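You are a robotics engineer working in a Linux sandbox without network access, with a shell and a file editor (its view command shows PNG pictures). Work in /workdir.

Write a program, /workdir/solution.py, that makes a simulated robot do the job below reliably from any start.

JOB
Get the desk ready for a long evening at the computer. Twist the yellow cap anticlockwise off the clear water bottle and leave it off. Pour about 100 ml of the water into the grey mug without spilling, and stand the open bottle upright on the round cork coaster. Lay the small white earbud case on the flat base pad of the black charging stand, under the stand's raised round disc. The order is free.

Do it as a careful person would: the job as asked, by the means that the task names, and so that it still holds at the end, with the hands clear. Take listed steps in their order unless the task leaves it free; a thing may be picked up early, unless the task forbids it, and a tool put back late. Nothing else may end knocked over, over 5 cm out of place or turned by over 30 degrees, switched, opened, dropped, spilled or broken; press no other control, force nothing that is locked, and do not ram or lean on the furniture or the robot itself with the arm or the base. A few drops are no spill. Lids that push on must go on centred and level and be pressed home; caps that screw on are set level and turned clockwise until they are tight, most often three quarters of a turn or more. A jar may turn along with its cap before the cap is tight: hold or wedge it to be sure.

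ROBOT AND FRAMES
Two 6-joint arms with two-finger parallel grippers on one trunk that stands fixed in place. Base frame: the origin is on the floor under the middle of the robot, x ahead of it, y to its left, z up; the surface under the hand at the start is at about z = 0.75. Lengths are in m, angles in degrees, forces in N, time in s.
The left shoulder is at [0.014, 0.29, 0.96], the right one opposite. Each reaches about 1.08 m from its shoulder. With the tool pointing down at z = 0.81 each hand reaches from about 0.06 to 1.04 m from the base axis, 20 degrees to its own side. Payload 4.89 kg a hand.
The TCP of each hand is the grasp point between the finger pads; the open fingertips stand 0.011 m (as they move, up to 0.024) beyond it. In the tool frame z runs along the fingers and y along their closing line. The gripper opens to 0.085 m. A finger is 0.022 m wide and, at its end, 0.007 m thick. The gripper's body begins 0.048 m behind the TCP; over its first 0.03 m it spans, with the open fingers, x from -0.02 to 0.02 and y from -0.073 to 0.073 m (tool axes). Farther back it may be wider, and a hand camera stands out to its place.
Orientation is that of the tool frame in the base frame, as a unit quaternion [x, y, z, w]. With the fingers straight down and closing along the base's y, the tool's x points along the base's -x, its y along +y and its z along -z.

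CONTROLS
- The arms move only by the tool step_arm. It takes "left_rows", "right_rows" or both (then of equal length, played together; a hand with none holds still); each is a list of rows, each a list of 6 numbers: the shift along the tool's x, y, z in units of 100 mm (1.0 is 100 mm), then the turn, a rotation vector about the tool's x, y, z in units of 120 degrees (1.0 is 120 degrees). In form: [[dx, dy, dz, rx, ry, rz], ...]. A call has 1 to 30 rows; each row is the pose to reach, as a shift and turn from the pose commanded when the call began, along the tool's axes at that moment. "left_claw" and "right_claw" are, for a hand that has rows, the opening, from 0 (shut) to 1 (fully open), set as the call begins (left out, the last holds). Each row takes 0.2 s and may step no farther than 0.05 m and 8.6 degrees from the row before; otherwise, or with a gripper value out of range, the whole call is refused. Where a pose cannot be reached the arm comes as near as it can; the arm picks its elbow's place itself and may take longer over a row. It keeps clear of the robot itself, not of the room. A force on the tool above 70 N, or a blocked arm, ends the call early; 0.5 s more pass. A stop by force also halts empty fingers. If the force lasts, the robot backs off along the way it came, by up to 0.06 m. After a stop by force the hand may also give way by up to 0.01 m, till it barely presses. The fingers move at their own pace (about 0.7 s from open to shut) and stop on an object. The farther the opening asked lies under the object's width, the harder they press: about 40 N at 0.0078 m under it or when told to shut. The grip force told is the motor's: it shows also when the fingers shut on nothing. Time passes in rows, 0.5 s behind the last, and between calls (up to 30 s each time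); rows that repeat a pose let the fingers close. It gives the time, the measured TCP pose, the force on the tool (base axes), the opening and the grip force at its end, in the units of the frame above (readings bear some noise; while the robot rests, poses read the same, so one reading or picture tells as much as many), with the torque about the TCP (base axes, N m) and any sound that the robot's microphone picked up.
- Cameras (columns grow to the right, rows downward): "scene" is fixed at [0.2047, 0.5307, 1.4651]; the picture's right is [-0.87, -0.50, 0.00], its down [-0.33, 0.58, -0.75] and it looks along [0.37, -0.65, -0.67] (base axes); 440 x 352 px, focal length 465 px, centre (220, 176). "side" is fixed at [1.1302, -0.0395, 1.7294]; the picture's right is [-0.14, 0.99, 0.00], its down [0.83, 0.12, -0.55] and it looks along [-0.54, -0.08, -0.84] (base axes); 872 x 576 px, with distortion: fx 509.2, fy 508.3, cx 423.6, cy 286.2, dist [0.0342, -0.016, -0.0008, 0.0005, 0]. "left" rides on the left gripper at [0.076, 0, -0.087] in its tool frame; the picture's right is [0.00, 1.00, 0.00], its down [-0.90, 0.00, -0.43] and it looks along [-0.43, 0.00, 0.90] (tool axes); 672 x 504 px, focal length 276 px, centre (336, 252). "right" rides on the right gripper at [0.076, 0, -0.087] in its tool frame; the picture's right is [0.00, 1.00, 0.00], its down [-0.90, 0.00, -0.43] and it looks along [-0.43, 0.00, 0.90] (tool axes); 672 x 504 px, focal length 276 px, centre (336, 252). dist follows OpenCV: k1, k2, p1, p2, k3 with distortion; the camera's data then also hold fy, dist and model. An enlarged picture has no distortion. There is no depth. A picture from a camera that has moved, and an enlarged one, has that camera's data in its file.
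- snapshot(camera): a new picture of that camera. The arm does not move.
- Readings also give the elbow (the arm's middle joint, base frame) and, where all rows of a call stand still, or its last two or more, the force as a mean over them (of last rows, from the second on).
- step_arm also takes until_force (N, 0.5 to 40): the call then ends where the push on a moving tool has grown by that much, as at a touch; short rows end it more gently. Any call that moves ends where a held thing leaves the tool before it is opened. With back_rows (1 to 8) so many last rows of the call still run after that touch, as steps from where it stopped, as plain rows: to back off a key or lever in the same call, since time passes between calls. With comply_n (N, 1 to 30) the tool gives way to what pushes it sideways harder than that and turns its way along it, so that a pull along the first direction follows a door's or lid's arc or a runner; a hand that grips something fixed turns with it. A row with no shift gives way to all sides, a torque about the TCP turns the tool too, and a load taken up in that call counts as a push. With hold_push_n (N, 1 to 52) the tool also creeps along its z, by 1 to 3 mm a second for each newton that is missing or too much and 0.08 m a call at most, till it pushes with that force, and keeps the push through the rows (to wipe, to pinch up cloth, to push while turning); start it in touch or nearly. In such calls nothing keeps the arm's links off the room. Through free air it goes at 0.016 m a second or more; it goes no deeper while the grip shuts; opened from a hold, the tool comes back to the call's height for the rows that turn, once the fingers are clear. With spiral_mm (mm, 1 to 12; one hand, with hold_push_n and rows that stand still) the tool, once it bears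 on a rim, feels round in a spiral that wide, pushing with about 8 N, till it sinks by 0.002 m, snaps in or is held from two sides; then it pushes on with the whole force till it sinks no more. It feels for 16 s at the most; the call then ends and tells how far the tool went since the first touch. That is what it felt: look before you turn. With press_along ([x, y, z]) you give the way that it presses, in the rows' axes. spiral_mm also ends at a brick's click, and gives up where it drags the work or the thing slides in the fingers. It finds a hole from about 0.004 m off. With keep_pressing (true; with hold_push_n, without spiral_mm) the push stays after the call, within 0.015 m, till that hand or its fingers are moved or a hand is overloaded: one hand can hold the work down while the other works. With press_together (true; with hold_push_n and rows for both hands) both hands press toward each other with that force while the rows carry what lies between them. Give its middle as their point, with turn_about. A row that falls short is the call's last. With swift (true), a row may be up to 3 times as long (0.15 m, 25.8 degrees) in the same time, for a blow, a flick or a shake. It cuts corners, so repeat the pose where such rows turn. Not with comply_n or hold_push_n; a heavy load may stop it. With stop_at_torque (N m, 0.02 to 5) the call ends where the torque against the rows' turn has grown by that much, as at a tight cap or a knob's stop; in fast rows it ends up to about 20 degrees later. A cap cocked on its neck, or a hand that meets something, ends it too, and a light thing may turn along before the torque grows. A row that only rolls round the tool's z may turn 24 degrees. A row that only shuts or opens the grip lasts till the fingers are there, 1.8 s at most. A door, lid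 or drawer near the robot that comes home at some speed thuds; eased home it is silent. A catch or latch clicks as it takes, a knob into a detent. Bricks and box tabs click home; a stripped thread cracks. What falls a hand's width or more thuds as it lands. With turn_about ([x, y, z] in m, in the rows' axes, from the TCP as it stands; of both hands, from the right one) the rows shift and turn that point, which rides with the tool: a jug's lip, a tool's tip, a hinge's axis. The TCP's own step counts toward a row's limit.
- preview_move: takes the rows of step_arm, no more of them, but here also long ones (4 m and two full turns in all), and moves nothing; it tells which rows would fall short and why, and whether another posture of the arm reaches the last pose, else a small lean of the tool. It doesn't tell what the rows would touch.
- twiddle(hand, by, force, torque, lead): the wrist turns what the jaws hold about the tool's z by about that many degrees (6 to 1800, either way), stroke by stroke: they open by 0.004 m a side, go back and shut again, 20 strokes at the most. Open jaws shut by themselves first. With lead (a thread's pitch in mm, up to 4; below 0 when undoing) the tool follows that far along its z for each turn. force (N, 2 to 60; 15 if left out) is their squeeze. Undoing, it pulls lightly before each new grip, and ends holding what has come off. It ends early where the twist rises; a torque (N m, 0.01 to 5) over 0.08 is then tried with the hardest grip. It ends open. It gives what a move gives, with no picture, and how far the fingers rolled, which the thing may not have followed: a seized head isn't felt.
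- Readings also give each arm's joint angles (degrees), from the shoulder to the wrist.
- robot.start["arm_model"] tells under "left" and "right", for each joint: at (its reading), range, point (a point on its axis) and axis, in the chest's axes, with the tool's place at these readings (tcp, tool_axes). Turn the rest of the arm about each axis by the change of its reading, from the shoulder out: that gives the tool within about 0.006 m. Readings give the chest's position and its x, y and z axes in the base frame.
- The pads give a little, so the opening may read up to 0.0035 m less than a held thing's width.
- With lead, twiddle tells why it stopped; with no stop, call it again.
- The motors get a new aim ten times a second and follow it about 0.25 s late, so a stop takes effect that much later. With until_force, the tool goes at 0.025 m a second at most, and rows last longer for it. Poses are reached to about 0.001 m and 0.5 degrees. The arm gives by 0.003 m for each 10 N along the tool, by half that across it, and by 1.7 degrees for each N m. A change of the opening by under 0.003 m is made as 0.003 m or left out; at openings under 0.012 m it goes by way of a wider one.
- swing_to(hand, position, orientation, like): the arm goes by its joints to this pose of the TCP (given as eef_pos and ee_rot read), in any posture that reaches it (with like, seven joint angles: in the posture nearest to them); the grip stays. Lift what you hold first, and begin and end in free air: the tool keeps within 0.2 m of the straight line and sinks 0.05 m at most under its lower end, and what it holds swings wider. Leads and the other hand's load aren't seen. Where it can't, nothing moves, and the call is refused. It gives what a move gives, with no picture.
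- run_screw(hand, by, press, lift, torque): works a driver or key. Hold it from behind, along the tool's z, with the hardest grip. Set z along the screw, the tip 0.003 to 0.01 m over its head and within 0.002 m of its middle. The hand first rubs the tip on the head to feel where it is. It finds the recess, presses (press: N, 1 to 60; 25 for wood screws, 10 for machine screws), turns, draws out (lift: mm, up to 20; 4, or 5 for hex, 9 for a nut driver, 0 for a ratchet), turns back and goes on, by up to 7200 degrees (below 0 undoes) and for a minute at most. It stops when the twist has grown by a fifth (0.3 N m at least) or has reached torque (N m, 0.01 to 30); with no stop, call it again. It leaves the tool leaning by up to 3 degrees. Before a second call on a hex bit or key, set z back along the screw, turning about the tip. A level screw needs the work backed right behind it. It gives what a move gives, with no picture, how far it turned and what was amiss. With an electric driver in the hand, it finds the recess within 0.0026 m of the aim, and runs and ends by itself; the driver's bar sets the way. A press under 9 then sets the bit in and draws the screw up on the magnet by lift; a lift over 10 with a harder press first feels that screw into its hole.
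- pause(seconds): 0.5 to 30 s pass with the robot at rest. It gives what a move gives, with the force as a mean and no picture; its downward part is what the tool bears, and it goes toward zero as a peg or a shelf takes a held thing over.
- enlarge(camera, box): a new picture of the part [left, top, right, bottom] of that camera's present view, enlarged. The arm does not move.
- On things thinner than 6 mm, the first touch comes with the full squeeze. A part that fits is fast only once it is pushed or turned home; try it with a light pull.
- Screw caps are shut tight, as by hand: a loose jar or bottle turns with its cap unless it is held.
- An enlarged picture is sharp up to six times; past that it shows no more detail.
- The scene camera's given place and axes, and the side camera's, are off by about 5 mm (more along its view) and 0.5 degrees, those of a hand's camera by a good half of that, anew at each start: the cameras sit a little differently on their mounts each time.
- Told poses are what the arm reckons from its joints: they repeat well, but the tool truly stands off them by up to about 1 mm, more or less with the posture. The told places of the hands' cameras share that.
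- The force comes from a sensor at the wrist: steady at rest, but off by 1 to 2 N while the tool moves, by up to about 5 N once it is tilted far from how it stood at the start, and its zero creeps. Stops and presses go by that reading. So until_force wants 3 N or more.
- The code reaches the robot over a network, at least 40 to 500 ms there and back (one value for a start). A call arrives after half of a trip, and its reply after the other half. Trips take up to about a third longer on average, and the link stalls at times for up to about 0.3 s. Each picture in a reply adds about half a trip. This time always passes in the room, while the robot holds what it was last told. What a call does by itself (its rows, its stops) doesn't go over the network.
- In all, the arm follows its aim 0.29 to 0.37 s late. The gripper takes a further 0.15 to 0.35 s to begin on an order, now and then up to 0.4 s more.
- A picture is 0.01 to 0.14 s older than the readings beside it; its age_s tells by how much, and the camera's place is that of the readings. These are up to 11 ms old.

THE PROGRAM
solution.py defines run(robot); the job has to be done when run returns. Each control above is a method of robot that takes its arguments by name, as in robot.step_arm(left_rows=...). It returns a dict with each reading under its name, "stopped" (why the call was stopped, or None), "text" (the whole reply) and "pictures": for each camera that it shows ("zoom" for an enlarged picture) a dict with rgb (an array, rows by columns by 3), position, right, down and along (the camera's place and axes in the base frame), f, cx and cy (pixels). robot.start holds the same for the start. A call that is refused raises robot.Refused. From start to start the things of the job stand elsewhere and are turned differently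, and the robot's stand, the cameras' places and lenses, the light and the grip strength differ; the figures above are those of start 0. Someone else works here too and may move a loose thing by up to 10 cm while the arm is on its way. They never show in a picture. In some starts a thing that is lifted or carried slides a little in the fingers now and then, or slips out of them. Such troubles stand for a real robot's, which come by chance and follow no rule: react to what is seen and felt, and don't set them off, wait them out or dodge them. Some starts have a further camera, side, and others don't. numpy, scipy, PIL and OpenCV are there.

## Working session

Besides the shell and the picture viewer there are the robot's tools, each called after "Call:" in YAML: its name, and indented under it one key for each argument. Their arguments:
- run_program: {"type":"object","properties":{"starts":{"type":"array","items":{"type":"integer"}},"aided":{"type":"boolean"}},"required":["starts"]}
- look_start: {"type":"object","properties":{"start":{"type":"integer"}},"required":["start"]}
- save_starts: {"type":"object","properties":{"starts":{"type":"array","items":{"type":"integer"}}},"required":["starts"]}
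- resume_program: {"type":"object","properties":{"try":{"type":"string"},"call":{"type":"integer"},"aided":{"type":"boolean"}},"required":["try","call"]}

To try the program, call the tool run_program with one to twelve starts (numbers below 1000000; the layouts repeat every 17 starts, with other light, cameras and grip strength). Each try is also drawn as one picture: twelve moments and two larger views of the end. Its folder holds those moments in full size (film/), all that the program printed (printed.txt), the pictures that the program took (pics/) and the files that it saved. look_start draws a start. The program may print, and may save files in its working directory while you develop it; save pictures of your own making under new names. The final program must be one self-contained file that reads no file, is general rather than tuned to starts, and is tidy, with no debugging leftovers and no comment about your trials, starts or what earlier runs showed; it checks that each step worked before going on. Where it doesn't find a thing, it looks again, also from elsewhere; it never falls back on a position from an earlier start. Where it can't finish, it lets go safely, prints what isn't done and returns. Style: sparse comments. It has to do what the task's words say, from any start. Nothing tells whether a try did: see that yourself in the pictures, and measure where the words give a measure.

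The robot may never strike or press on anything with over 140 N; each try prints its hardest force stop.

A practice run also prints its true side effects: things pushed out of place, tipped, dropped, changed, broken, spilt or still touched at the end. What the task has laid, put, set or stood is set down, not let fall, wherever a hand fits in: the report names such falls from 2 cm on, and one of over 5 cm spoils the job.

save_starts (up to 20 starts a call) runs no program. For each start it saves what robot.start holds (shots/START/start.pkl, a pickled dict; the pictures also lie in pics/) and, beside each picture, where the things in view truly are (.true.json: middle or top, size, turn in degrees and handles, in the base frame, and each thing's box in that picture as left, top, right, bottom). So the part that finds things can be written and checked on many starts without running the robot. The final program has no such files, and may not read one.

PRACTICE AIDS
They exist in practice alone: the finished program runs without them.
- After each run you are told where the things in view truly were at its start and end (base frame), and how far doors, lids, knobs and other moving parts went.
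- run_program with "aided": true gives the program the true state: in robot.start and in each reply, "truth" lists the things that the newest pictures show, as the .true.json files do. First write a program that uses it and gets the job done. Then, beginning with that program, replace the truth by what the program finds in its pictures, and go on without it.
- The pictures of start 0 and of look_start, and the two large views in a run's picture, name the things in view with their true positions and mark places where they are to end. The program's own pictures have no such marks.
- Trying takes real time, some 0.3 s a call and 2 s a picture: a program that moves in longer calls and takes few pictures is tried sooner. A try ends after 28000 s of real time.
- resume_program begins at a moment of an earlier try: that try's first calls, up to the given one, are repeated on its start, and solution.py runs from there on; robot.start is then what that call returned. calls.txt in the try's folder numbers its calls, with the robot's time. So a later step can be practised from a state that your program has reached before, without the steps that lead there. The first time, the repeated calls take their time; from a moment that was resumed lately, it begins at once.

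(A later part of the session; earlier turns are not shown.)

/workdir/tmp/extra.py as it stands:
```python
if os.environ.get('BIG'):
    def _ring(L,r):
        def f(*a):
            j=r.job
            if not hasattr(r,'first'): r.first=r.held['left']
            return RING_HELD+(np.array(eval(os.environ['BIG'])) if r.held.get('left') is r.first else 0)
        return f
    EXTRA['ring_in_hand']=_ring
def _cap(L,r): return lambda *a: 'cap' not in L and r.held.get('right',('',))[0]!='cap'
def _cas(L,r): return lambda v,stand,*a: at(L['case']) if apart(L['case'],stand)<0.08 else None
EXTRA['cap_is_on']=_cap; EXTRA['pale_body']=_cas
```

```bash
cd /workdir && cat dev/p0_base.py dev/p2_motion.py; cat dev/e19.py; tail -5 dev/e19a.py
```

```text
"""Open the water bottle, pour 100 ml into the mug, stand the bottle on the coaster
and lay the earbud case on the charging stand.

The left hand holds the bottle. The right hand does the rest, and its camera does the looking.
"""
import math
from contextlib import suppress
from itertools import product, takewhile, zip_longest

import cv2
import numpy as np
from scipy.optimize import least_squares
from scipy.spatial.distance import cdist
from scipy.spatial.transform import Rotation

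DESK = 0.75
UP = np.array([0.0, 0.0, 1.0])

# Sizes of the things; heights count from their feet.
BOTTLE_R, BOTTLE_H, NECK_R, RING_H = 0.032, 0.213, 0.012, 0.2005
CAP_R, CAP_H, CAP_TOP = 0.016, 0.013, 0.216
MUG_R, MUG_H, MUG_FLOOR, MUG_BORE = 0.039, 0.095, 0.006, (0.0335, 0.0355)
COASTER_R, COASTER_H = 0.05, 0.006
CASE_L, CASE_W, CASE_H, SEAM_DEPTHS = 0.058, 0.044, 0.026, (0.0087, 0.0157)
PAD_H = 0.017
# Parts of the stand, from the middle of the pad with x towards the stem: the white watch charger,
# and boxes (middle, half size) round the base and the raised parts.
PUCK, PUCK_R = np.array([0.013, -0.0415, 0.0826]), 0.014
STAND_BOXES = (((0.0135, 0, -0.01), (0.047, 0.056, 0.01)), ((0.018, 0.002, 0.105), (0.03, 0.062, 0.042)))


class Stuck(Exception):
    pass


# ---------------------------------------------------------------- geometry

def unit(v):
    return np.asarray(v, float) / np.linalg.norm(v)


def heading(deg):
    a = np.radians(deg)
    return np.stack([np.cos(a), np.sin(a), 0 * a], -1)


def bearing(v):
    return math.degrees(math.atan2(v[1], v[0]))


def wrap(deg, period=360):
    return (deg + period / 2) % period - period / 2


def spin(deg):
    return np.column_stack([heading(deg), heading(deg + 90), UP])


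def at(xy, height=0.0):
    return np.array([xy[0], xy[1], DESK + height])


def apart(a, b):
    return math.hypot(a[0] - b[0], a[1] - b[1])


def aim(yaw, dip, roll=0.0):
    """Tool axes with the fingers along yaw, dip degrees below level; at roll 0 the camera is on top."""
    z = heading(yaw) * math.cos(math.radians(dip)) - UP * math.sin(math.radians(dip))
    y = heading(yaw - 90)
    return np.column_stack([np.cross(y, z), y, z]) @ spin(roll)


def rounded(length, width, corner, n):
    """Points and outward normals round a rectangle with round corners."""
    a = np.linspace(0, 90, 8)
    signs = ((1, 1), (-1, 1), (-1, -1), (1, -1))
    edge = np.vstack([heading(a + 90 * k) * corner + [sx * (length / 2 - corner), sy * (width / 2 - corner), 0]
                      for k, (sx, sy) in enumerate(signs)])
    normal = np.vstack([heading(a + 90 * k) for k in range(4)])
    edge, normal = np.vstack([edge, edge[:1]]), np.vstack([normal, normal[:1]])
    s = np.r_[0, np.cumsum(np.linalg.norm(np.diff(edge, axis=0), axis=1) + 1e-9)]
    t = np.linspace(0, s[-1], n, endpoint=False)
    return tuple(np.column_stack([np.interp(t, s, c) for c in part.T]) for part in (edge, normal))


def circle(radius, n):
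    normal = heading(np.arange(n) * 360 / n)
    return normal * radius, normal



# ---------------------------------------------------------------- keeping clear

class Desk:
    """Where things stand. Bodies are tested against them as rows of spheres (x, y, z, radius)."""
    SIZES = {'bottle': (BOTTLE_R + 0.002, CAP_TOP), 'cap': (CAP_R + 0.002, CAP_H), 'mug': (MUG_R + 0.001, MUG_H),
             'coaster': (COASTER_R, COASTER_H), 'case': (0.034, CASE_H)}

    def __init__(self):
        self.places = {}
        self.handle = None
        self.clutter, self.keyboard, self.front, self.layers = None, None, None, []

    def set_clutter(self, clutter):
        """Takes things lying about to be no higher than they are wide, but for the lamp's broad foot on the left."""
        def wide(cells, grown, area=True):
            """The distance from what is so many cells wide."""
            small, large = (cv2.getStructuringElement(cv2.MORPH_ELLIPSE, (n, n)) for n in (cells, grown))
            taken = cv2.dilate(cv2.erode(clutter.astype(np.uint8), small), large) & clutter & area
            return cv2.distanceTransform(1 - taken, cv2.DIST_L2, 5) * MAP_STEP - MAP_STEP / 2

        left = grid(*MAP_AREA, MAP_STEP)[..., 1] > 0.2
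        self.layers = ((0.013, wide(1, 1)), (0.026, wide(5, 9)), (0.042, wide(9, 17)), (0.42, wide(31, 11, left)))
        self.clutter, self.keyboard = clutter, wide(23, 33)

    def claim(self, name):
        """Takes a known thing's footprint out of the clutter."""
        place = self.places[name]
        u, v, _ = np.moveaxis(np.abs((grid(*MAP_AREA, MAP_STEP) - at(place)) @ spin(place[2])), -1, 0)
        if name == 'case':
            own = (u < CASE_L / 2 + 0.009) & (v < CASE_W / 2 + 0.009)
        else:
            own = np.hypot(u, v) < {'bottle': 0.05, 'coaster': 0.065}.get(name, 0.095)
        self.set_clutter(large_parts(self.clutter & ~own, 12) > 0)

    def ground(self, place):
        if 'stand' in self.places and self.off_stand(at(place)) < 0.012:
            return PAD_H
        return COASTER_H * ('coaster' in self.places and apart(place, self.places['coaster']) < COASTER_R)

    def posts(self, skip):
        posts = [(*p[:2], *self.SIZES[name]) for name, p in self.places.items() if name not in (*skip, 'stand')]
        if 'mug' in self.places and 'mug' not in skip:
            mug = at(self.places['mug'])
            if self.handle is None:
                posts.append((*mug[:2], 0.078, 0.084))
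            else:
                posts += [(*(mug + r * heading(self.handle))[:2], 0.013, h) for r, h in ((0.05, 0.085), (0.066, 0.08))]
        return posts

    def off_stand(self, points):
        stand = self.places['stand']
        local = (points - at(stand, PAD_H)) @ spin(stand[2])
        return np.min([np.linalg.norm(np.maximum(np.abs(local - middle) - half, 0), axis=-1)
                       for middle, half in STAND_BOXES], axis=0)

    def room(self, spheres, skip=()):
        x, y, height, radius = (spheres - [0, 0, DESK, 0]).reshape(-1, 4).T
        gaps = [np.hypot(np.maximum(x - 0.16, 0), np.maximum(height - 0.05, 0))]
        if 'top' not in skip:
            gaps.append(height)
        if 'stand' in self.places and 'stand' not in skip:
            gaps += [self.places['stand'][0] + 0.015 - x, self.off_stand(np.c_[x, y, height + DESK])]
        for px, py, r, h in self.posts(skip):
            gaps.append(np.hypot(np.maximum(np.hypot(x - px, y - py) - r, 0), np.maximum(height - h, 0)))
        if 'clutter' not in skip:
            for h, distance in self.layers:
                gaps.append(np.hypot(on_map(distance, x, y), np.maximum(height - h, 0)))
        return (np.min(gaps, axis=0) - radius).reshape(spheres.shape[:-1])

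    def bare(self, points, skip=()):
        """How far points of the desk top are from the things and the front edge."""
        return np.minimum(self.room(np.insert(points, 3, 0, -1), ('top', *skip)), points[..., 0] - self.front - 0.02)

    def free_spots(self, near, keep_off=()):
        """Places on the bare desk top, roomy and near ones first."""
        spots = grid(*WORK_AREA, 0.02).reshape(-1, 3)
        room = self.bare(spots)
        for name, distance in keep_off:
            if name in self.places:
                room = np.minimum(room, np.linalg.norm(spots - at(self.places[name]), axis=1) - distance)
        score = np.minimum(room, 0.07) - 0.12 * np.linalg.norm(spots - at(near), axis=1)
        return [spots[k] for k in np.argsort(-score) if room[k] > 0.035]


def gripper_spheres(width):
    tip = np.interp(width, [0.03, 0.058, 0.085], [0.0235, 0.02, 0.014])
    y = width / 2
    span = min(y + 0.04, 0.075)
    finger = [(x, y + 0.0035, tip - z, 0.004) for x in (-0.007, 0.007) for z in (0.004, 0.012, 0.02, 0.03)]
    finger += [(0, y + 0.012, -0.022, 0.014), (0, span - 0.019, -0.042, 0.019), (0, span - 0.021, -0.065, 0.022),
               (0, 0.02, -0.07, 0.022), (0, 0.03, -0.095, 0.03)]
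    body = [(0.083, 0, -0.095, 0.018), (0.055, 0, -0.1, 0.018), (-0.04, 0, -0.098, 0.024),
            (0, 0, -0.12, 0.04), (0, 0, -0.15, 0.043), (0, 0, -0.18, 0.043), (0, 0, -0.21, 0.045)]
    return np.vstack([finger, np.array(finger) * [1, -1, 1, 1], body])


def bottle_spheres(ring):
    """The bottle with its neck ring at this place of the left tool's frame, and room under its foot for a slide."""
    sizes = [(h, 0.032) for h in (0.032, 0.055, 0.08, 0.105, 0.125)] + [(0.155, 0.025), (0.18, 0.018), (0.2, 0.017)]
    foot = [(h, y, z, 0.008) for y, z, _ in circle(0.025, 8)[0] for h in (-0.017, -0.004, 0.008)]
    spheres = np.array([(h, 0, 0, r) for h, r in sizes] + foot)
    axes = np.array([unit(ring), [0, 1, 0], np.cross(unit(ring), [0, 1, 0])])
    return np.c_[(spheres[:, :3] - [RING_H, 0, 0]) @ axes + ring, spheres[:, 3]]


# ---------------------------------------------------------------- arms
# A pose is (x, y, z, yaw, dip, roll), the angles as aim() takes them.

UPPER, FORE, OFFSET, WRIST, HAND = 0.425, 0.392, 0.134, 0.1, 0.242
SHOULDER = np.array([0.06, -0.42, 0.96])
LIMITS = np.array([[-150, 150], [-80, 105], [14, 155], [-60, 265], [-150, 150], [-176, 176]])
OPEN = 0.085
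NO_LOAD = np.zeros((0, 4))


def reach(position, axes, flip):
    """Joint angles and link spheres of the right arm at a tool pose; None where it is out of reach."""
    z = axes[:, 2]
    centre = position - HAND * z - SHOULDER
    radius = math.hypot(*centre[:2])
    if radius <= OFFSET:
        return None
    pan = bearing(centre) - math.degrees(math.asin(OFFSET / radius))
    out, side = heading(pan), heading(pan + 90)
    bend = flip * math.acos(np.clip(z @ side, -1, 1))
    pitch = math.atan2(-flip * z @ out, -flip * z[2])
    link = out * math.cos(pitch) - UP * math.sin(pitch)
    far, high = (centre - WRIST * link) @ out, (centre - WRIST * link)[2]
    cosine = (far ** 2 + high ** 2 - UPPER ** 2 - FORE ** 2) / (2 * UPPER * FORE)
    if abs(cosine) > 1:
        return None
    elbow = math.acos(cosine)
    lift = math.atan2(far, high) - math.atan2(FORE * math.sin(elbow), UPPER + FORE * cosine)
    roll = math.atan2(axes[:, 1] @ link, -axes[:, 0] @ link)
    joints = np.r_[pan, np.degrees([lift, elbow, lift + elbow - pitch, bend, roll])]
    joints[3] = wrap(joints[3] - 104) + 104
    if (joints < LIMITS[:, 0]).any() or (joints > LIMITS[:, 1]).any():
        return None
    knee, wrist = UPPER * (out * math.sin(lift) + UP * math.cos(lift)), out * far + UP * high
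    points = np.vstack([np.linspace(0, knee, 5) + 0.138 * side, np.linspace(knee, wrist, 8),
                        wrist + np.outer([-0.02, 0.02, 0.05, 0.085, 0.125], side),
                        centre - np.outer([0.125, 0.07, 0.035, 0], link), centre - 0.02 * z])
    return joints, np.c_[points + SHOULDER, [0.065] * 6 + [0.05] * 7 + [0.06] * 3 + [0.05] * 7]


def line(corners, step=0.025, turn=7.0):
    """Poses along straight lines through the corners, without the first."""
    poses = []
    for a, b in zip(corners, corners[1:]):
        count = math.ceil(max(np.linalg.norm((b - a)[:3]) / step, np.abs((b - a)[3:]).sum() / turn) - 1e-6)
        poses += [a + (b - a) * (k + 1) / count for k in range(count)]
    return poses or [corners[-1]]


def shifted(pose, shift):
    return pose + np.r_[shift, 0, 0, 0]


class Arm:
    def __init__(self, robot, desk, side):
        self.robot, self.desk, self.side = robot, desk, side
        self.mirror = np.array([1, -1 if side == 'left' else 1, 1])
        self.flip, self.load, self.other = 1, NO_LOAD, None
        self.note(robot.start)
        yaw = wrap(bearing(self.axes[:, 1]) - 90)
        self.pose = np.r_[self.position, (yaw - 180, 90, 0) if side == 'left' else (yaw, 90, 180)]

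    def note(self, reply):
        self.position = np.array(reply[self.side + '_eef_pos'])
        self.axes = Rotation.from_quat(reply[self.side + '_ee_rot']).as_matrix()
        self.width = reply[self.side + '_width']
        self.force = np.array(reply[self.side + '_contact_force'])  # dbg
        self.angles = reply[self.side + '_joint angles']
        return reply

    def tilted(self):
        """The measured angle between the tool's x and the vertical."""
        return math.degrees(math.atan2(math.hypot(*self.axes[:2, 0]), self.axes[2, 0]))

    def radial(self, point):
        return bearing(np.asarray(point)[:2] - (SHOULDER * self.mirror)[:2])

    def solve(self, pose, flip=None):
        return reach(pose[:3] * self.mirror, aim(*pose[3:]) * np.outer(self.mirror, self.mirror), flip or self.flip)

    def bodies(self, poses, width=None, load=None):
        """The arm's spheres at each pose; None if one is out of reach."""
        hand = np.vstack([gripper_spheres(width or self.width), self.load if load is None else load])
        bodies = []
        for pose in poses:
            solved = self.solve(pose)
            if solved is None:
                return None
            bodies.append(np.vstack([np.c_[hand[:, :3] @ aim(*pose[3:]).T + pose[:3], hand[:, 3]],
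                                     solved[1] * np.r_[self.mirror, 1]]))
        return np.array(bodies)

    def room(self, poses, skip=(), width=None, load=None, avoid=()):
        """Clearance at each pose from the things, the other arm and the spheres to avoid."""
        bodies = self.bodies(poses, width, load)
        if bodies is None:
            return np.full(len(poses), -1.0)
        room = self.desk.room(bodies, skip)
        for spheres in (*avoid, None if 'arm' in skip else self.other.bodies([self.other.pose])):
            if spheres is not None:
                room = np.minimum(room, between(bodies, spheres) - 0.01)
        return room.min(1)

    def route(self, goal, skip=(), margin=0.02):
        """The lowest and straightest clear way to the goal, as corners; None if there is none.

        Loads go round the keyboard if they can."""
        start = self.pose
        if self.room([goal], skip)[0] <= 0:
            return None
        aside = heading(bearing(goal - start) + 90)
        climb = 6 if len(self.load) else 2
        ways = [(0, [start, goal]), (math.inf, [start, np.r_[goal[:2], start[2], goal[3:]], goal])]
        for lift in (0, 0.015, 0.03, 0.05, 0.07, 0.1, 0.14, 0.19, 0.25, 0.32, 0.4):
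            a, b = (np.r_[p[:2], max(start[2], goal[2]) + lift, p[3:]] for p in (start, goal))
            for swerve in (0, 0.05, -0.05, 0.1, -0.1, 0.17, -0.17):
                ways.append((climb * lift + abs(swerve), [start, a, shifted((a + b) / 2, swerve * aside), b, goal]))
        if len(self.load):
            ways = [(cost + np.mean(on_map(self.desk.keyboard, *np.array(line(corners)).T[:2]) < 0.035), corners)
                    for cost, corners in ways]
        for _, corners in sorted(ways, key=lambda way: way[0]):
            poses = np.array([start] + line(corners))
            room = self.room(poses, skip)
            need = [room[k] + 0.15 * np.linalg.norm((poses - poses[k])[:, :3], axis=1) for k in (0, -1)]
            if room.min() > -0.5 and (room > np.minimum(np.minimum(*need), margin) - 0.001).all():
                return corners
        return None

    def travel(self, goal, skip=(), margin=0.02, step=0.035):
        corners = self.route(goal, skip, margin)
        if corners is None:
            raise Stuck(f'no clear way for the {self.side} hand')
        self.follow(line(corners, step))

    def move(self, goal, step=0.02):
        """Goes straight towards the goal, as far as the arm reaches."""
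        if any(self.solve(pose) is None for pose in line([self.pose, goal], step)): log('MOVE CUT', self.pose, goal)  # dbg
        self.follow(list(takewhile(self.solve, line([self.pose, goal], step))))

    def follow(self, poses, **options):
        """Goes through the poses. With until_force, tells whether something was touched."""
        for k in range(0, len(poses), 29):
            part = poses[k:k + 29]
            rows = [np.r_[self.axes.T @ (p[:3] - self.position) * 10,
                          Rotation.from_matrix(self.axes.T @ aim(*p[3:])).as_rotvec(degrees=True) / 120].tolist()
                    for p in part + part[-1:]]
            reply = self.note(self.robot.step_arm(**{self.side + '_rows': rows}, **options))
            misses = [np.linalg.norm(p[:3] - self.position) + 0.05 * np.linalg.norm(aim(*p[3:]) - self.axes)
                      for p in [self.pose] + part]
            if reply['stopped'] or misses[-1] > 0.01:
                self.pose = np.r_[self.position, ([self.pose] + part)[int(np.argmin(misses))][3:]]
                log('stopped', self.side, reply['stopped'], self.pose, part[-1], self.force, self.width)  # dbg
                if options and 'force' in (reply['stopped'] or ''):
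                    return True
                raise Stuck(f"the {self.side} hand stopped: {reply['stopped'] or 'it fell short'}")
            self.pose = part[-1]
        return False

    def feel(self, goal, force=4.0, step=0.002):
        """Moves gently to the goal; true if a touch, felt twice at the same place, ends the move."""
        last = None
        for _ in range(6):
            if not self.follow(line([self.pose, goal], step), until_force=force):
                return False
            if last is not None and np.linalg.norm(self.position - last) < 0.0015:
                break
            last = self.position
        return True

    def grip(self, width):
        order = {self.side + '_rows': [[0.0] * 6], self.side + '_claw': min(width / OPEN, 1.0)}
        self.note(self.robot.step_arm(**order))
        return self.width

    def rest(self, seconds):
        self.note(self.robot.pause(seconds=seconds))

    def swing(self, goal, flip):
        joints = self.solve(goal, flip)[0].tolist()
        self.note(self.robot.swing_to(hand=self.side, position=goal[:3].tolist(), like=joints[:2] + [0.0] + joints[2:],
                                      orientation=Rotation.from_matrix(aim(*goal[3:])).as_quat().tolist()))
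        self.pose, self.flip = goal, 1 if self.angles[5] > 0 else -1


def between(these, those):
    """For each of these spheres, the gap to the nearest of those."""
    a, b = these.reshape(-1, 4), those.reshape(-1, 4)
    return ((cdist(a[:, :3], b[:, :3]) - b[:, 3]).min(1) - a[:, 3]).reshape(these.shape[:-1])


def short(job, tag):
    T = job.robot.snapshot(camera='right').get('truth') or []
    T = T['things'] if isinstance(T, dict) else T
    b = [t for t in T if t['name'] == 'earbud case']; l = [t for t in T if t['name'] == 'earbud case lid']
    log('---', tag)
    if b: print('  ', tag, 'tilt', b[0].get('tilt', 0), b[0]['centre'], b[0]['yaw'], 'lid', l and l[0]['now'])
    else: print('  ', tag, 'unseen')


def run(robot):
    job = restored(robot, bottle=(0.496, 0.165, 0), stand=(0.947, -0.024, 11), cap=(0.52, -0.3, 0), case=None)
    job.desk.handle = -38
    job.desk.claim('stand')
    arm = job.right
    for name in ('press_lid', 'pinch_case', 'fold_case_down', 'draw_case', 'stroke_lid', 'tip_case_over', 'move_case_clear'):
        def logged(*a, step=getattr(job, name), name=name):
            try:
                ok = step(*a)
            except Stuck as e:
                print('  ', name, 'stuck:', e)
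                raise
            if name != 'move_case_clear': short(job, f'{name} {ok}')
            return ok
        setattr(job, name, logged)
    arm.load = CASE_LOAD
    for k, (x, y, h, turn) in enumerate(DROPS):
        stand = job.desk.places['stand']
        before, over, end = job.way_to_pad()
        pose = np.r_[at(stand, h + CASE_GRIP_H) + spin(stand[2]) @ [x, y, 0], stand[2] + turn, CASE_DIP, 180]
        try:
            if k:
                arm.grip(0.074); arm.travel(before); arm.move(over); arm.move(end, 0.005); arm.grip(0)
                arm.load = CASE_LOAD; job.desk.places.pop('case', None)
                arm.move(over, 0.005); arm.move(before)
            arm.travel(before, margin=0.012)
            if x < -0.09:
                pose = next(p for p in (pose + [0, 0, 0, t, 0, 0] for t in (0, 15, -15, 30, -30, 45, -45, 60)) if arm.room([p], ('clutter',))[0] > 0.02 and arm.route(shifted(p, 0.02 * UP)))
                arm.travel(shifted(pose, 0.02 * UP))
            arm.move(pose); arm.grip(OPEN); arm.move(shifted(pose, 0.05 * UP - 0.03 * heading(pose[3]))); arm.grip(0); arm.position = pose[:3]; arm.rest = lambda s: None
        except Stuck as e:
            print('natural:', str(e)[:90])
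        print('drop', k, x, y, h, turn); short(job, 'landed')
        log('=== drop', k)
        t = robot.pause(seconds=0.5)['time_s']
        arm.note(robot.pause(seconds=0.5)); arm.__dict__.pop('rest', None)
        job.recover(job.free_right_hand)
        why = once(job)
        short(job, f"end {why} {robot.pause(seconds=0.5)['time_s'] - t:.0f}s")
        if why:
            break


def once(job):
    count = iter(range(99))
    def step():
        if next(count) > 2: return 'gave up'
        job.lay_case()
    return job.attempt(step)
    def step():
        if next(count) > 2: return 'gave up'
        job.lay_case()
    return job.attempt(step)
DROPS = [(-0.065, 0, 0.057, 0), (-0.23, 0.033, 0.057, 0), (-0.245, -0.031, 0.057, 10), (-0.285, -0.023, 0.057, 20), (-0.26, 0.018, 0.057, 0), (-0.21, 0.033, 0.057, 20)]
```

```bash
cd /workdir && sed -n 1,200p tmp/fake.py; cat dev/build.py
```

```text
import sys,os,json,glob,pickle,time,collections
sys.path.insert(0,'/workdir/tmp'); os.chdir('/workdir/tmp')
src=open('/workdir/solution.py').read()
G={}; exec(src,G); globals().update({k:v for k,v in G.items() if not k.startswith('__')})
def layout(n):
    T={}
    for s in (n,n+17):
      for f in glob.glob(f'/workdir/shots/{s}/pics/*.true.json'):
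        d=json.load(open(f)); d=d['things'] if isinstance(d,dict) else d
        for t in d: T[t['name']+('_top' if 'top' in t else '')]=t
    m=T['mug']
    return dict(bottle=np.r_[T['water bottle']['centre'][:2],0],mug=np.r_[(np.array(m['centre'])-0.019*heading(m['yaw']))[:2],0],handle=m['yaw'],coaster=np.r_[T['coaster_top']['top'][:2],0],case=np.r_[T['earbud case']['centre'][:2],wrap(T['earbud case']['yaw'],180)],stand=np.r_[T['charging stand base pad_top']['top'][:2],11])
if not os.path.exists('clutter.pkl'):
    import t2
    V,tr,T=t2.getrun('/workdir/runs/009_start34'); d=Desk(); c,fr=clutter_map(V); d.set_clutter(c)
    for n in ('bottle','mug','coaster','case'): d.places[n]=tr[n]; d.claim(n)
    pickle.dump((d.clutter,fr),open('clutter.pkl','wb'))
C0,F0=pickle.load(open('clutter.pkl','rb'))
def clutter_for(L):
    dx,dy=L['stand'][0]-0.947,L['stand'][1]+0.074
    M=np.float32([[1,0,dy/MAP_STEP],[0,1,dx/MAP_STEP]])
    return cv2.warpAffine(C0.astype(np.uint8),M,C0.shape[::-1],flags=cv2.INTER_NEAREST)>0,F0+dx
def randomlayout(rng):
    L=layout(int(rng.integers(17))); c,fr=clutter_for(L); D=cv2.distanceTransform((~c).astype(np.uint8),cv2.DIST_L2,5)*MAP_STEP
    R=dict(bottle=.035,mug=.05,coaster=.052,case=.038)
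    while True:
        N=dict(L); N['handle']=rng.uniform(-180,180)
        for n in R:
            a=rng.uniform(0,360); N[n]=L[n]+rng.uniform(0,0.1)*heading(a)
        N['case'][2]=rng.uniform(-90,90)
        H=at(N['mug'])+0.06*heading(N['handle'])
        if all(on_map(D,N[n][0],N[n][1])>R[n]+0.004 and N[n][0]>fr+R[n]-0.012 for n in R) and all(apart(N[a],N[b])>R[a]+R[b]+0.012 for a in R for b in R if a<b) and all(apart(H,N[n])>R[n]+0.028 for n in R if n!='mug') and apart(N['case'],N['stand'])>0.12: return N
class Refused(Exception): pass
class Fake:
    Refused=Refused
    def __init__(s,L,n=0):
        s.L=L; st=pickle.load(open(f'/workdir/shots/{n}/start.pkl','rb')); s.s={k:v for k,v in st.items() if k!='pictures'}; s.start=dict(st); s.held={}; s.t=0; s.ml=0; s.v=380; s.job=None; s.carry=collections.defaultdict(float)
    def rep(s,**k):
        for side,arm in (('left',s.job.left),('right',s.job.right)):
            p=np.array(s.s[side+'_eef_pos']); R=Rotation.from_quat(s.s[side+'_ee_rot']).as_matrix()
            r=reach(p*arm.mirror,R*np.outer(arm.mirror,arm.mirror),s.flip if side=='left' else 1)
            if r is not None: q=r[0].tolist(); s.s[side+'_joint angles']=q[:2]+[0]+q[2:]
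        return dict(s.s,**dict(dict(stopped=None,text=''),**k))
    flip=1
    def step_arm(s,until_force=None,**k):
        side='left' if 'left_rows' in k else 'right'; rows=np.array(k[side+'_rows']); assert len(rows)<=30
        d=np.diff(np.vstack([np.zeros(6),rows]),axis=0); assert np.linalg.norm(d[:,:3],axis=1).max()<=0.5,'long row'
        Rs=Rotation.from_rotvec(np.vstack([np.zeros(3),rows[:,3:]])*120,degrees=True); assert np.degrees((Rs[:-1].inv()*Rs[1:]).magnitude()).max()<=8.6,'fast turn'
        s.t+=0.2*len(rows)+0.8
        p=np.array(s.s[side+'_eef_pos']); R=Rotation.from_quat(s.s[side+'_ee_rot'])
        if side in s.held: s.carry[s.held[side][0]]=max(s.carry[s.held[side][0]],(p+R.apply(rows[:,:3]/10))[:,2].max())
        p=p+R.apply(rows[-1,:3]/10); R=R*Rs[-1]; stopped=None
        if side in s.held and until_force:
            n=s.held[side][0]; z={'case':.7745+0.017*(apart(p,s.L['stand'])<0.03),'cap':.776,'bottle':.84+.006*(apart(p,s.L['coaster'])<0.03)}[n]
            if p[2]<z-0.001: p[2]=z; stopped='the force on the tool changed'
        s.s[side+'_eef_pos']=p.tolist(); s.s[side+'_ee_rot']=R.as_quat().tolist(); M=R.as_matrix()
        if side+'_claw' in k:
            w=k[side+'_claw']*0.085
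            if w==0 and side not in s.held:
                n='bottle' if side=='left' else 'case'
                if apart(p,s.L[n])<0.01: s.held[side]=(n,s.L[n][2]-bearing(M[:,1]),0.061 if side=='left' else (0.056 if abs(wrap(s.L[n][2]-bearing(M[:,1]),180))<45 else 0.043))
            if side in s.held:
                if w>s.held[side][2]:
                    n,a,_=s.held.pop(side); s.L[n]=np.r_[p[:2],wrap(a+bearing(M[:,1]),180)]
                else: w=s.held[side][2]
            s.s[side+'_width']=w
        if side=='left' and side in s.held:
            s.L['bottle']=np.r_[p[:2],0]
            h=np.interp(np.degrees(np.arccos(np.clip(M[2,0],-1,1))),HOLDS_TILT,HOLDS_ML)
            if h<s.v: s.ml+=s.v-h; s.v=h
        return s.rep(stopped=stopped)
    def pause(s,seconds): s.t+=seconds; return s.rep()
    def swing_to(s,hand,position,orientation,like): s.s[hand+'_eef_pos']=position; s.s[hand+'_ee_rot']=orientation; s.flip=-1; return s.rep()
    def twiddle(s,**k):
        s.held['right']=('cap',0,0.031); s.s['right_width']=0.031
        s.s['right_ee_rot']=(Rotation.from_quat(s.s['right_ee_rot'])*Rotation.from_rotvec([0,0,-170],degrees=True)).as_quat().tolist()
        return s.rep(text='it has come off')
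    def snapshot(s,camera): return {'pictures':{camera:None}}
    def enlarge(s,camera,box): return {'pictures':{'zoom':None}}
def play(L,n=0,verbose=False):
    L={k:np.copy(v) for k,v in L.items()}; r=Fake(L,n); out=[]; lines=[]
    G['log']=lambda *a: lines.append(' '.join(str(x) for x in a))
    G['print']=lambda *a: out.append(' '.join(map(str,a)))
    G['View']=lambda *a: type('V',(),{'eye':np.zeros(3)})(); G['calibrate']=lambda p: 0; G['desk_tint']=lambda p: 0
    G['clutter_map']=lambda v: clutter_for(L)
    key=lambda n: {'puck':'stand','neck':'bottle','case on edge':'case'}.get(n,n)
    G['candidates']=lambda v,n: [np.r_[L[key(n)],1]]
    G['spot']=lambda v,n,near=None,*a,**k: [np.r_[1,L[key(n)]]]
    G['measure']=lambda v,n,near,radius=0.15,*a,**k: L[key(n)].copy() if n!='case on edge' and key(n) in L and apart(L[key(n)],near)<radius else None
    G['case_shows']=lambda *a: True; cnt=iter(range(999)); G['lid_is_down']=lambda *a: None if os.environ.get('SAG') and next(cnt)==1 else False; G['ring_in_hand']=lambda *a: RING_HELD+SLID; G['lid_side']=lambda *a: None; G['measure_stand']=lambda *a: L['stand'].copy(); G['water_in']=lambda *a: r.ml; G['handle_bearing']=lambda *a: float(L['handle'])
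    for k,v in EXTRA.items(): G[k]=v(L,r)
    class J(Job):
        def __init__(s,robot): super().__init__(robot); robot.job=s
    G['Job']=J
    t=time.time(); G['run'](r)
    if verbose: print('\n'.join(l for l in lines if not l.startswith(('glance','water','weight','stopped'))))
    ok=apart(L['case'],L['stand'])<0.008 and apart(L['bottle'],L['coaster'])<0.005 and 90<r.ml<110
    return ok,f"{'ok ' if ok else 'BAD'} sim {r.t:.0f}s cpu {time.time()-t:.0f}s regrasp {sum('upright' in l for l in lines)} carry { {k:round(float(v)-0.75,2) for k,v in r.carry.items()} } {(out,[l for l in lines if l.startswith('trouble')]) if not ok or any(l.startswith('trouble') for l in lines) else ''}"
EXTRA={}
SLID=np.array(eval(os.environ.get('SLID','0,0,0')))
if os.path.exists('extra.py'): exec(open('extra.py').read())
if __name__=='__main__':
    a=sys.argv[1]
    if a=='all':
        for n in range(int(sys.argv[2]),17,2): print(n,play(layout(n),n)[1],flush=True)
    elif a=='rand':
        bad=0
        for k in range(int(sys.argv[2]),int(sys.argv[3])):
            L=randomlayout(np.random.default_rng(k)); ok,t=play(L,k%17); bad+=not ok
            if not ok: print(k,t,{n:np.round(v,3).tolist() for n,v in L.items()},flush=True)
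        print('bad',bad)
    elif a=='r': k=int(sys.argv[2]); print(play(randomlayout(np.random.default_rng(k)),k%17,True)[1])
    else: print(play(layout(int(a)),int(a),True)[1])
import sys,re
parts=sys.argv[2:] or ['p3_job']
final=sys.argv[1]=='final'
names=['p0_base']+([] if final else ['dbg'])+['p1_vision','p2_motion']+parts
s=''.join(open(f'/workdir/dev/{n}.py').read() for n in names)
if final: s=''.join(l for l in s.splitlines(True) if not l.rstrip().endswith('# dbg'))
open('/workdir/solution.py','w').write(s)
compile(s,'solution.py','exec'); print(len(s.splitlines()),'lines')
```

```bash
cd /workdir && nproc && python3 dev/build.py dev && (python3 tmp/fake.py all 0 > tmp/f0.txt 2>&1 & python3 tmp/fake.py all 1 > tmp/f1.txt 2>&1; wait; cat tmp/f0.txt tmp/f1.txt)
```

```text
2
1648 lines
0 ok  sim 227s cpu 2s regrasp 0 carry {'cap': 0.25, 'bottle': 0.14, 'case': 0.08} 
2 ok  sim 232s cpu 2s regrasp 0 carry {'cap': 0.25, 'bottle': 0.14, 'case': 0.08} 
4 ok  sim 233s cpu 2s regrasp 0 carry {'cap': 0.25, 'bottle': 0.14, 'case': 0.08} 
6 ok  sim 238s cpu 3s regrasp 0 carry {'cap': 0.25, 'bottle': 0.14, 'case': 0.08} 
8 ok  sim 219s cpu 1s regrasp 0 carry {'cap': 0.25, 'bottle': 0.14, 'case': 0.08} 
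10 ok  sim 231s cpu 2s regrasp 0 carry {'cap': 0.25, 'bottle': 0.18, 'case': 0.08} 
12 ok  sim 232s cpu 3s regrasp 0 carry {'cap': 0.25, 'bottle': 0.14, 'case': 0.08} 
14 ok  sim 223s cpu 2s regrasp 0 carry {'cap': 0.25, 'bottle': 0.18, 'case': 0.08} 
16 ok  sim 254s cpu 2s regrasp 1 carry {'cap': 0.25, 'bottle': 0.14, 'case': 0.08} 
1 ok  sim 252s cpu 4s regrasp 1 carry {'cap': 0.25, 'bottle': 0.14, 'case': 0.11} 
3 ok  sim 250s cpu 3s regrasp 1 carry {'cap': 0.25, 'bottle': 0.14, 'case': 0.08} 
5 ok  sim 245s cpu 4s regrasp 1 carry {'cap': 0.25, 'bottle': 0.18, 'case': 0.1} 
7 ok  sim 225s cpu 3s regrasp 0 carry {'cap': 0.25, 'bottle': 0.17, 'case': 0.08} 
9 ok  sim 214s cpu 1s regrasp 0 carry {'cap': 0.25, 'bottle': 0.18, 'case': 0.1} 
11 ok  sim 261s cpu 3s regrasp 1 carry {'cap': 0.25, 'bottle': 0.14, 'case': 0.08} 
13 ok  sim 262s cpu 2s regrasp 1 carry {'cap': 0.25, 'bottle': 0.14, 'case': 0.08} 
15 ok  sim 218s cpu 3s regrasp 0 carry {'cap': 0.25, 'bottle': 0.18, 'case': 0.08} 
```

```bash
cd /workdir && sed -i 's/def step_arm(s,until_force=None,\*\*k):/def step_arm(s,until_force=None,comply_n=None,hold_push_n=None,press_along=None,**k):/' tmp/fake.py && (SAG=1 python3 tmp/fake.py all 0 > tmp/f0.txt 2>&1 & SAG=1 python3 tmp/fake.py all 1 > tmp/f1.txt 2>&1; wait; cut -c1-330 tmp/f0.txt tmp/f1.txt); (python3 tmp/fake.py rand 0 25 > tmp/f0.txt 2>&1 & python3 tmp/fake.py rand 25 50 > tmp/f1.txt 2>&1; wait; cut -c1-700 tmp/f0.txt tmp/f1.txt)
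```

```text
0 ok  sim 531s cpu 2s regrasp 4 carry {'cap': 0.25, 'bottle': 0.14, 'case': 0.11} (['The mug holds about 97 ml.'], ['trouble the case slid in the fingers'])
2 ok  sim 536s cpu 3s regrasp 4 carry {'cap': 0.25, 'bottle': 0.14, 'case': 0.11} (['The mug holds about 97 ml.'], ['trouble the case slid in the fingers'])
4 ok  sim 537s cpu 2s regrasp 4 carry {'cap': 0.25, 'bottle': 0.14, 'case': 0.11} (['The mug holds about 97 ml.'], ['trouble the case slid in the fingers'])
6 ok  sim 542s cpu 4s regrasp 4 carry {'cap': 0.25, 'bottle': 0.14, 'case': 0.11} (['The mug holds about 97 ml.'], ['trouble the case slid in the fingers'])
8 ok  sim 522s cpu 2s regrasp 4 carry {'cap': 0.25, 'bottle': 0.14, 'case': 0.11} (['The mug holds about 97 ml.'], ['trouble the case slid in the fingers'])
10 ok  sim 534s cpu 3s regrasp 4 carry {'cap': 0.25, 'bottle': 0.18, 'case': 0.11} (['The mug holds about 97 ml.'], ['trouble the case slid in the fingers'])
12 ok  sim 535s cpu 4s regrasp 4 carry {'cap': 0.25, 'bottle': 0.14, 'case': 0.11} (['The mug holds about 97 ml.'], ['trouble the case slid in the fingers'])
14 ok  sim 528s cpu 3s regrasp 4 carry {'cap': 0.25, 'bottle': 0.18, 'case': 0.11} (['The mug holds about 97 ml.'], ['trouble the case slid in the fingers'])
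16 ok  sim 557s cpu 3s regrasp 5 carry {'cap': 0.25, 'bottle': 0.14, 'case': 0.11} (['The mug holds about 97 ml.'], ['trouble the case slid in the fingers'])
1 ok  sim 555s cpu 4s regrasp 5 carry {'cap': 0.25, 'bottle': 0.14, 'case': 0.11} (['The mug holds about 97 ml.'], ['trouble the case slid in the fingers'])
3 ok  sim 550s cpu 4s regrasp 6 carry {'cap': 0.25, 'bottle': 0.14, 'case': 0.1} (['The mug holds about 97 ml.'], ['trouble the case slid in the fingers'])
5 ok  sim 548s cpu 5s regrasp 5 carry {'cap': 0.25, 'bottle': 0.18, 'case': 0.11} (['The mug holds about 97 ml.'], ['trouble the case slid in the fingers'])
7 ok  sim 525s cpu 4s regrasp 5 carry {'cap': 0.25, 'bottle': 0.17, 'case': 0.1} (['The mug holds about 97 ml.'], ['trouble the case slid in the fingers'])
9 ok  sim 516s cpu 3s regrasp 4 carry {'cap': 0.25, 'bottle': 0.18, 'case': 0.11} (['The mug holds about 97 ml.'], ['trouble the case slid in the fingers'])
11 ok  sim 595s cpu 5s regrasp 6 carry {'cap': 0.25, 'bottle': 0.14, 'case': 0.11} (['The mug holds about 97 ml.'], ['trouble the case slid in the fingers'])
13 ok  sim 565s cpu 4s regrasp 5 carry {'cap': 0.25, 'bottle': 0.14, 'case': 0.11} (['The mug holds about 97 ml.'], ['trouble the case slid in the fingers'])
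15 ok  sim 521s cpu 5s regrasp 4 carry {'cap': 0.25, 'bottle': 0.18, 'case': 0.11} (['The mug holds about 97 ml.'], ['trouble the case slid in the fingers'])
bad 0
bad 0
```

```bash
cd /workdir && python3 dev/build.py final && cp solution.py tmp/final_060.py && cp -r dev dev_bak8
```

```text
1609 lines
```

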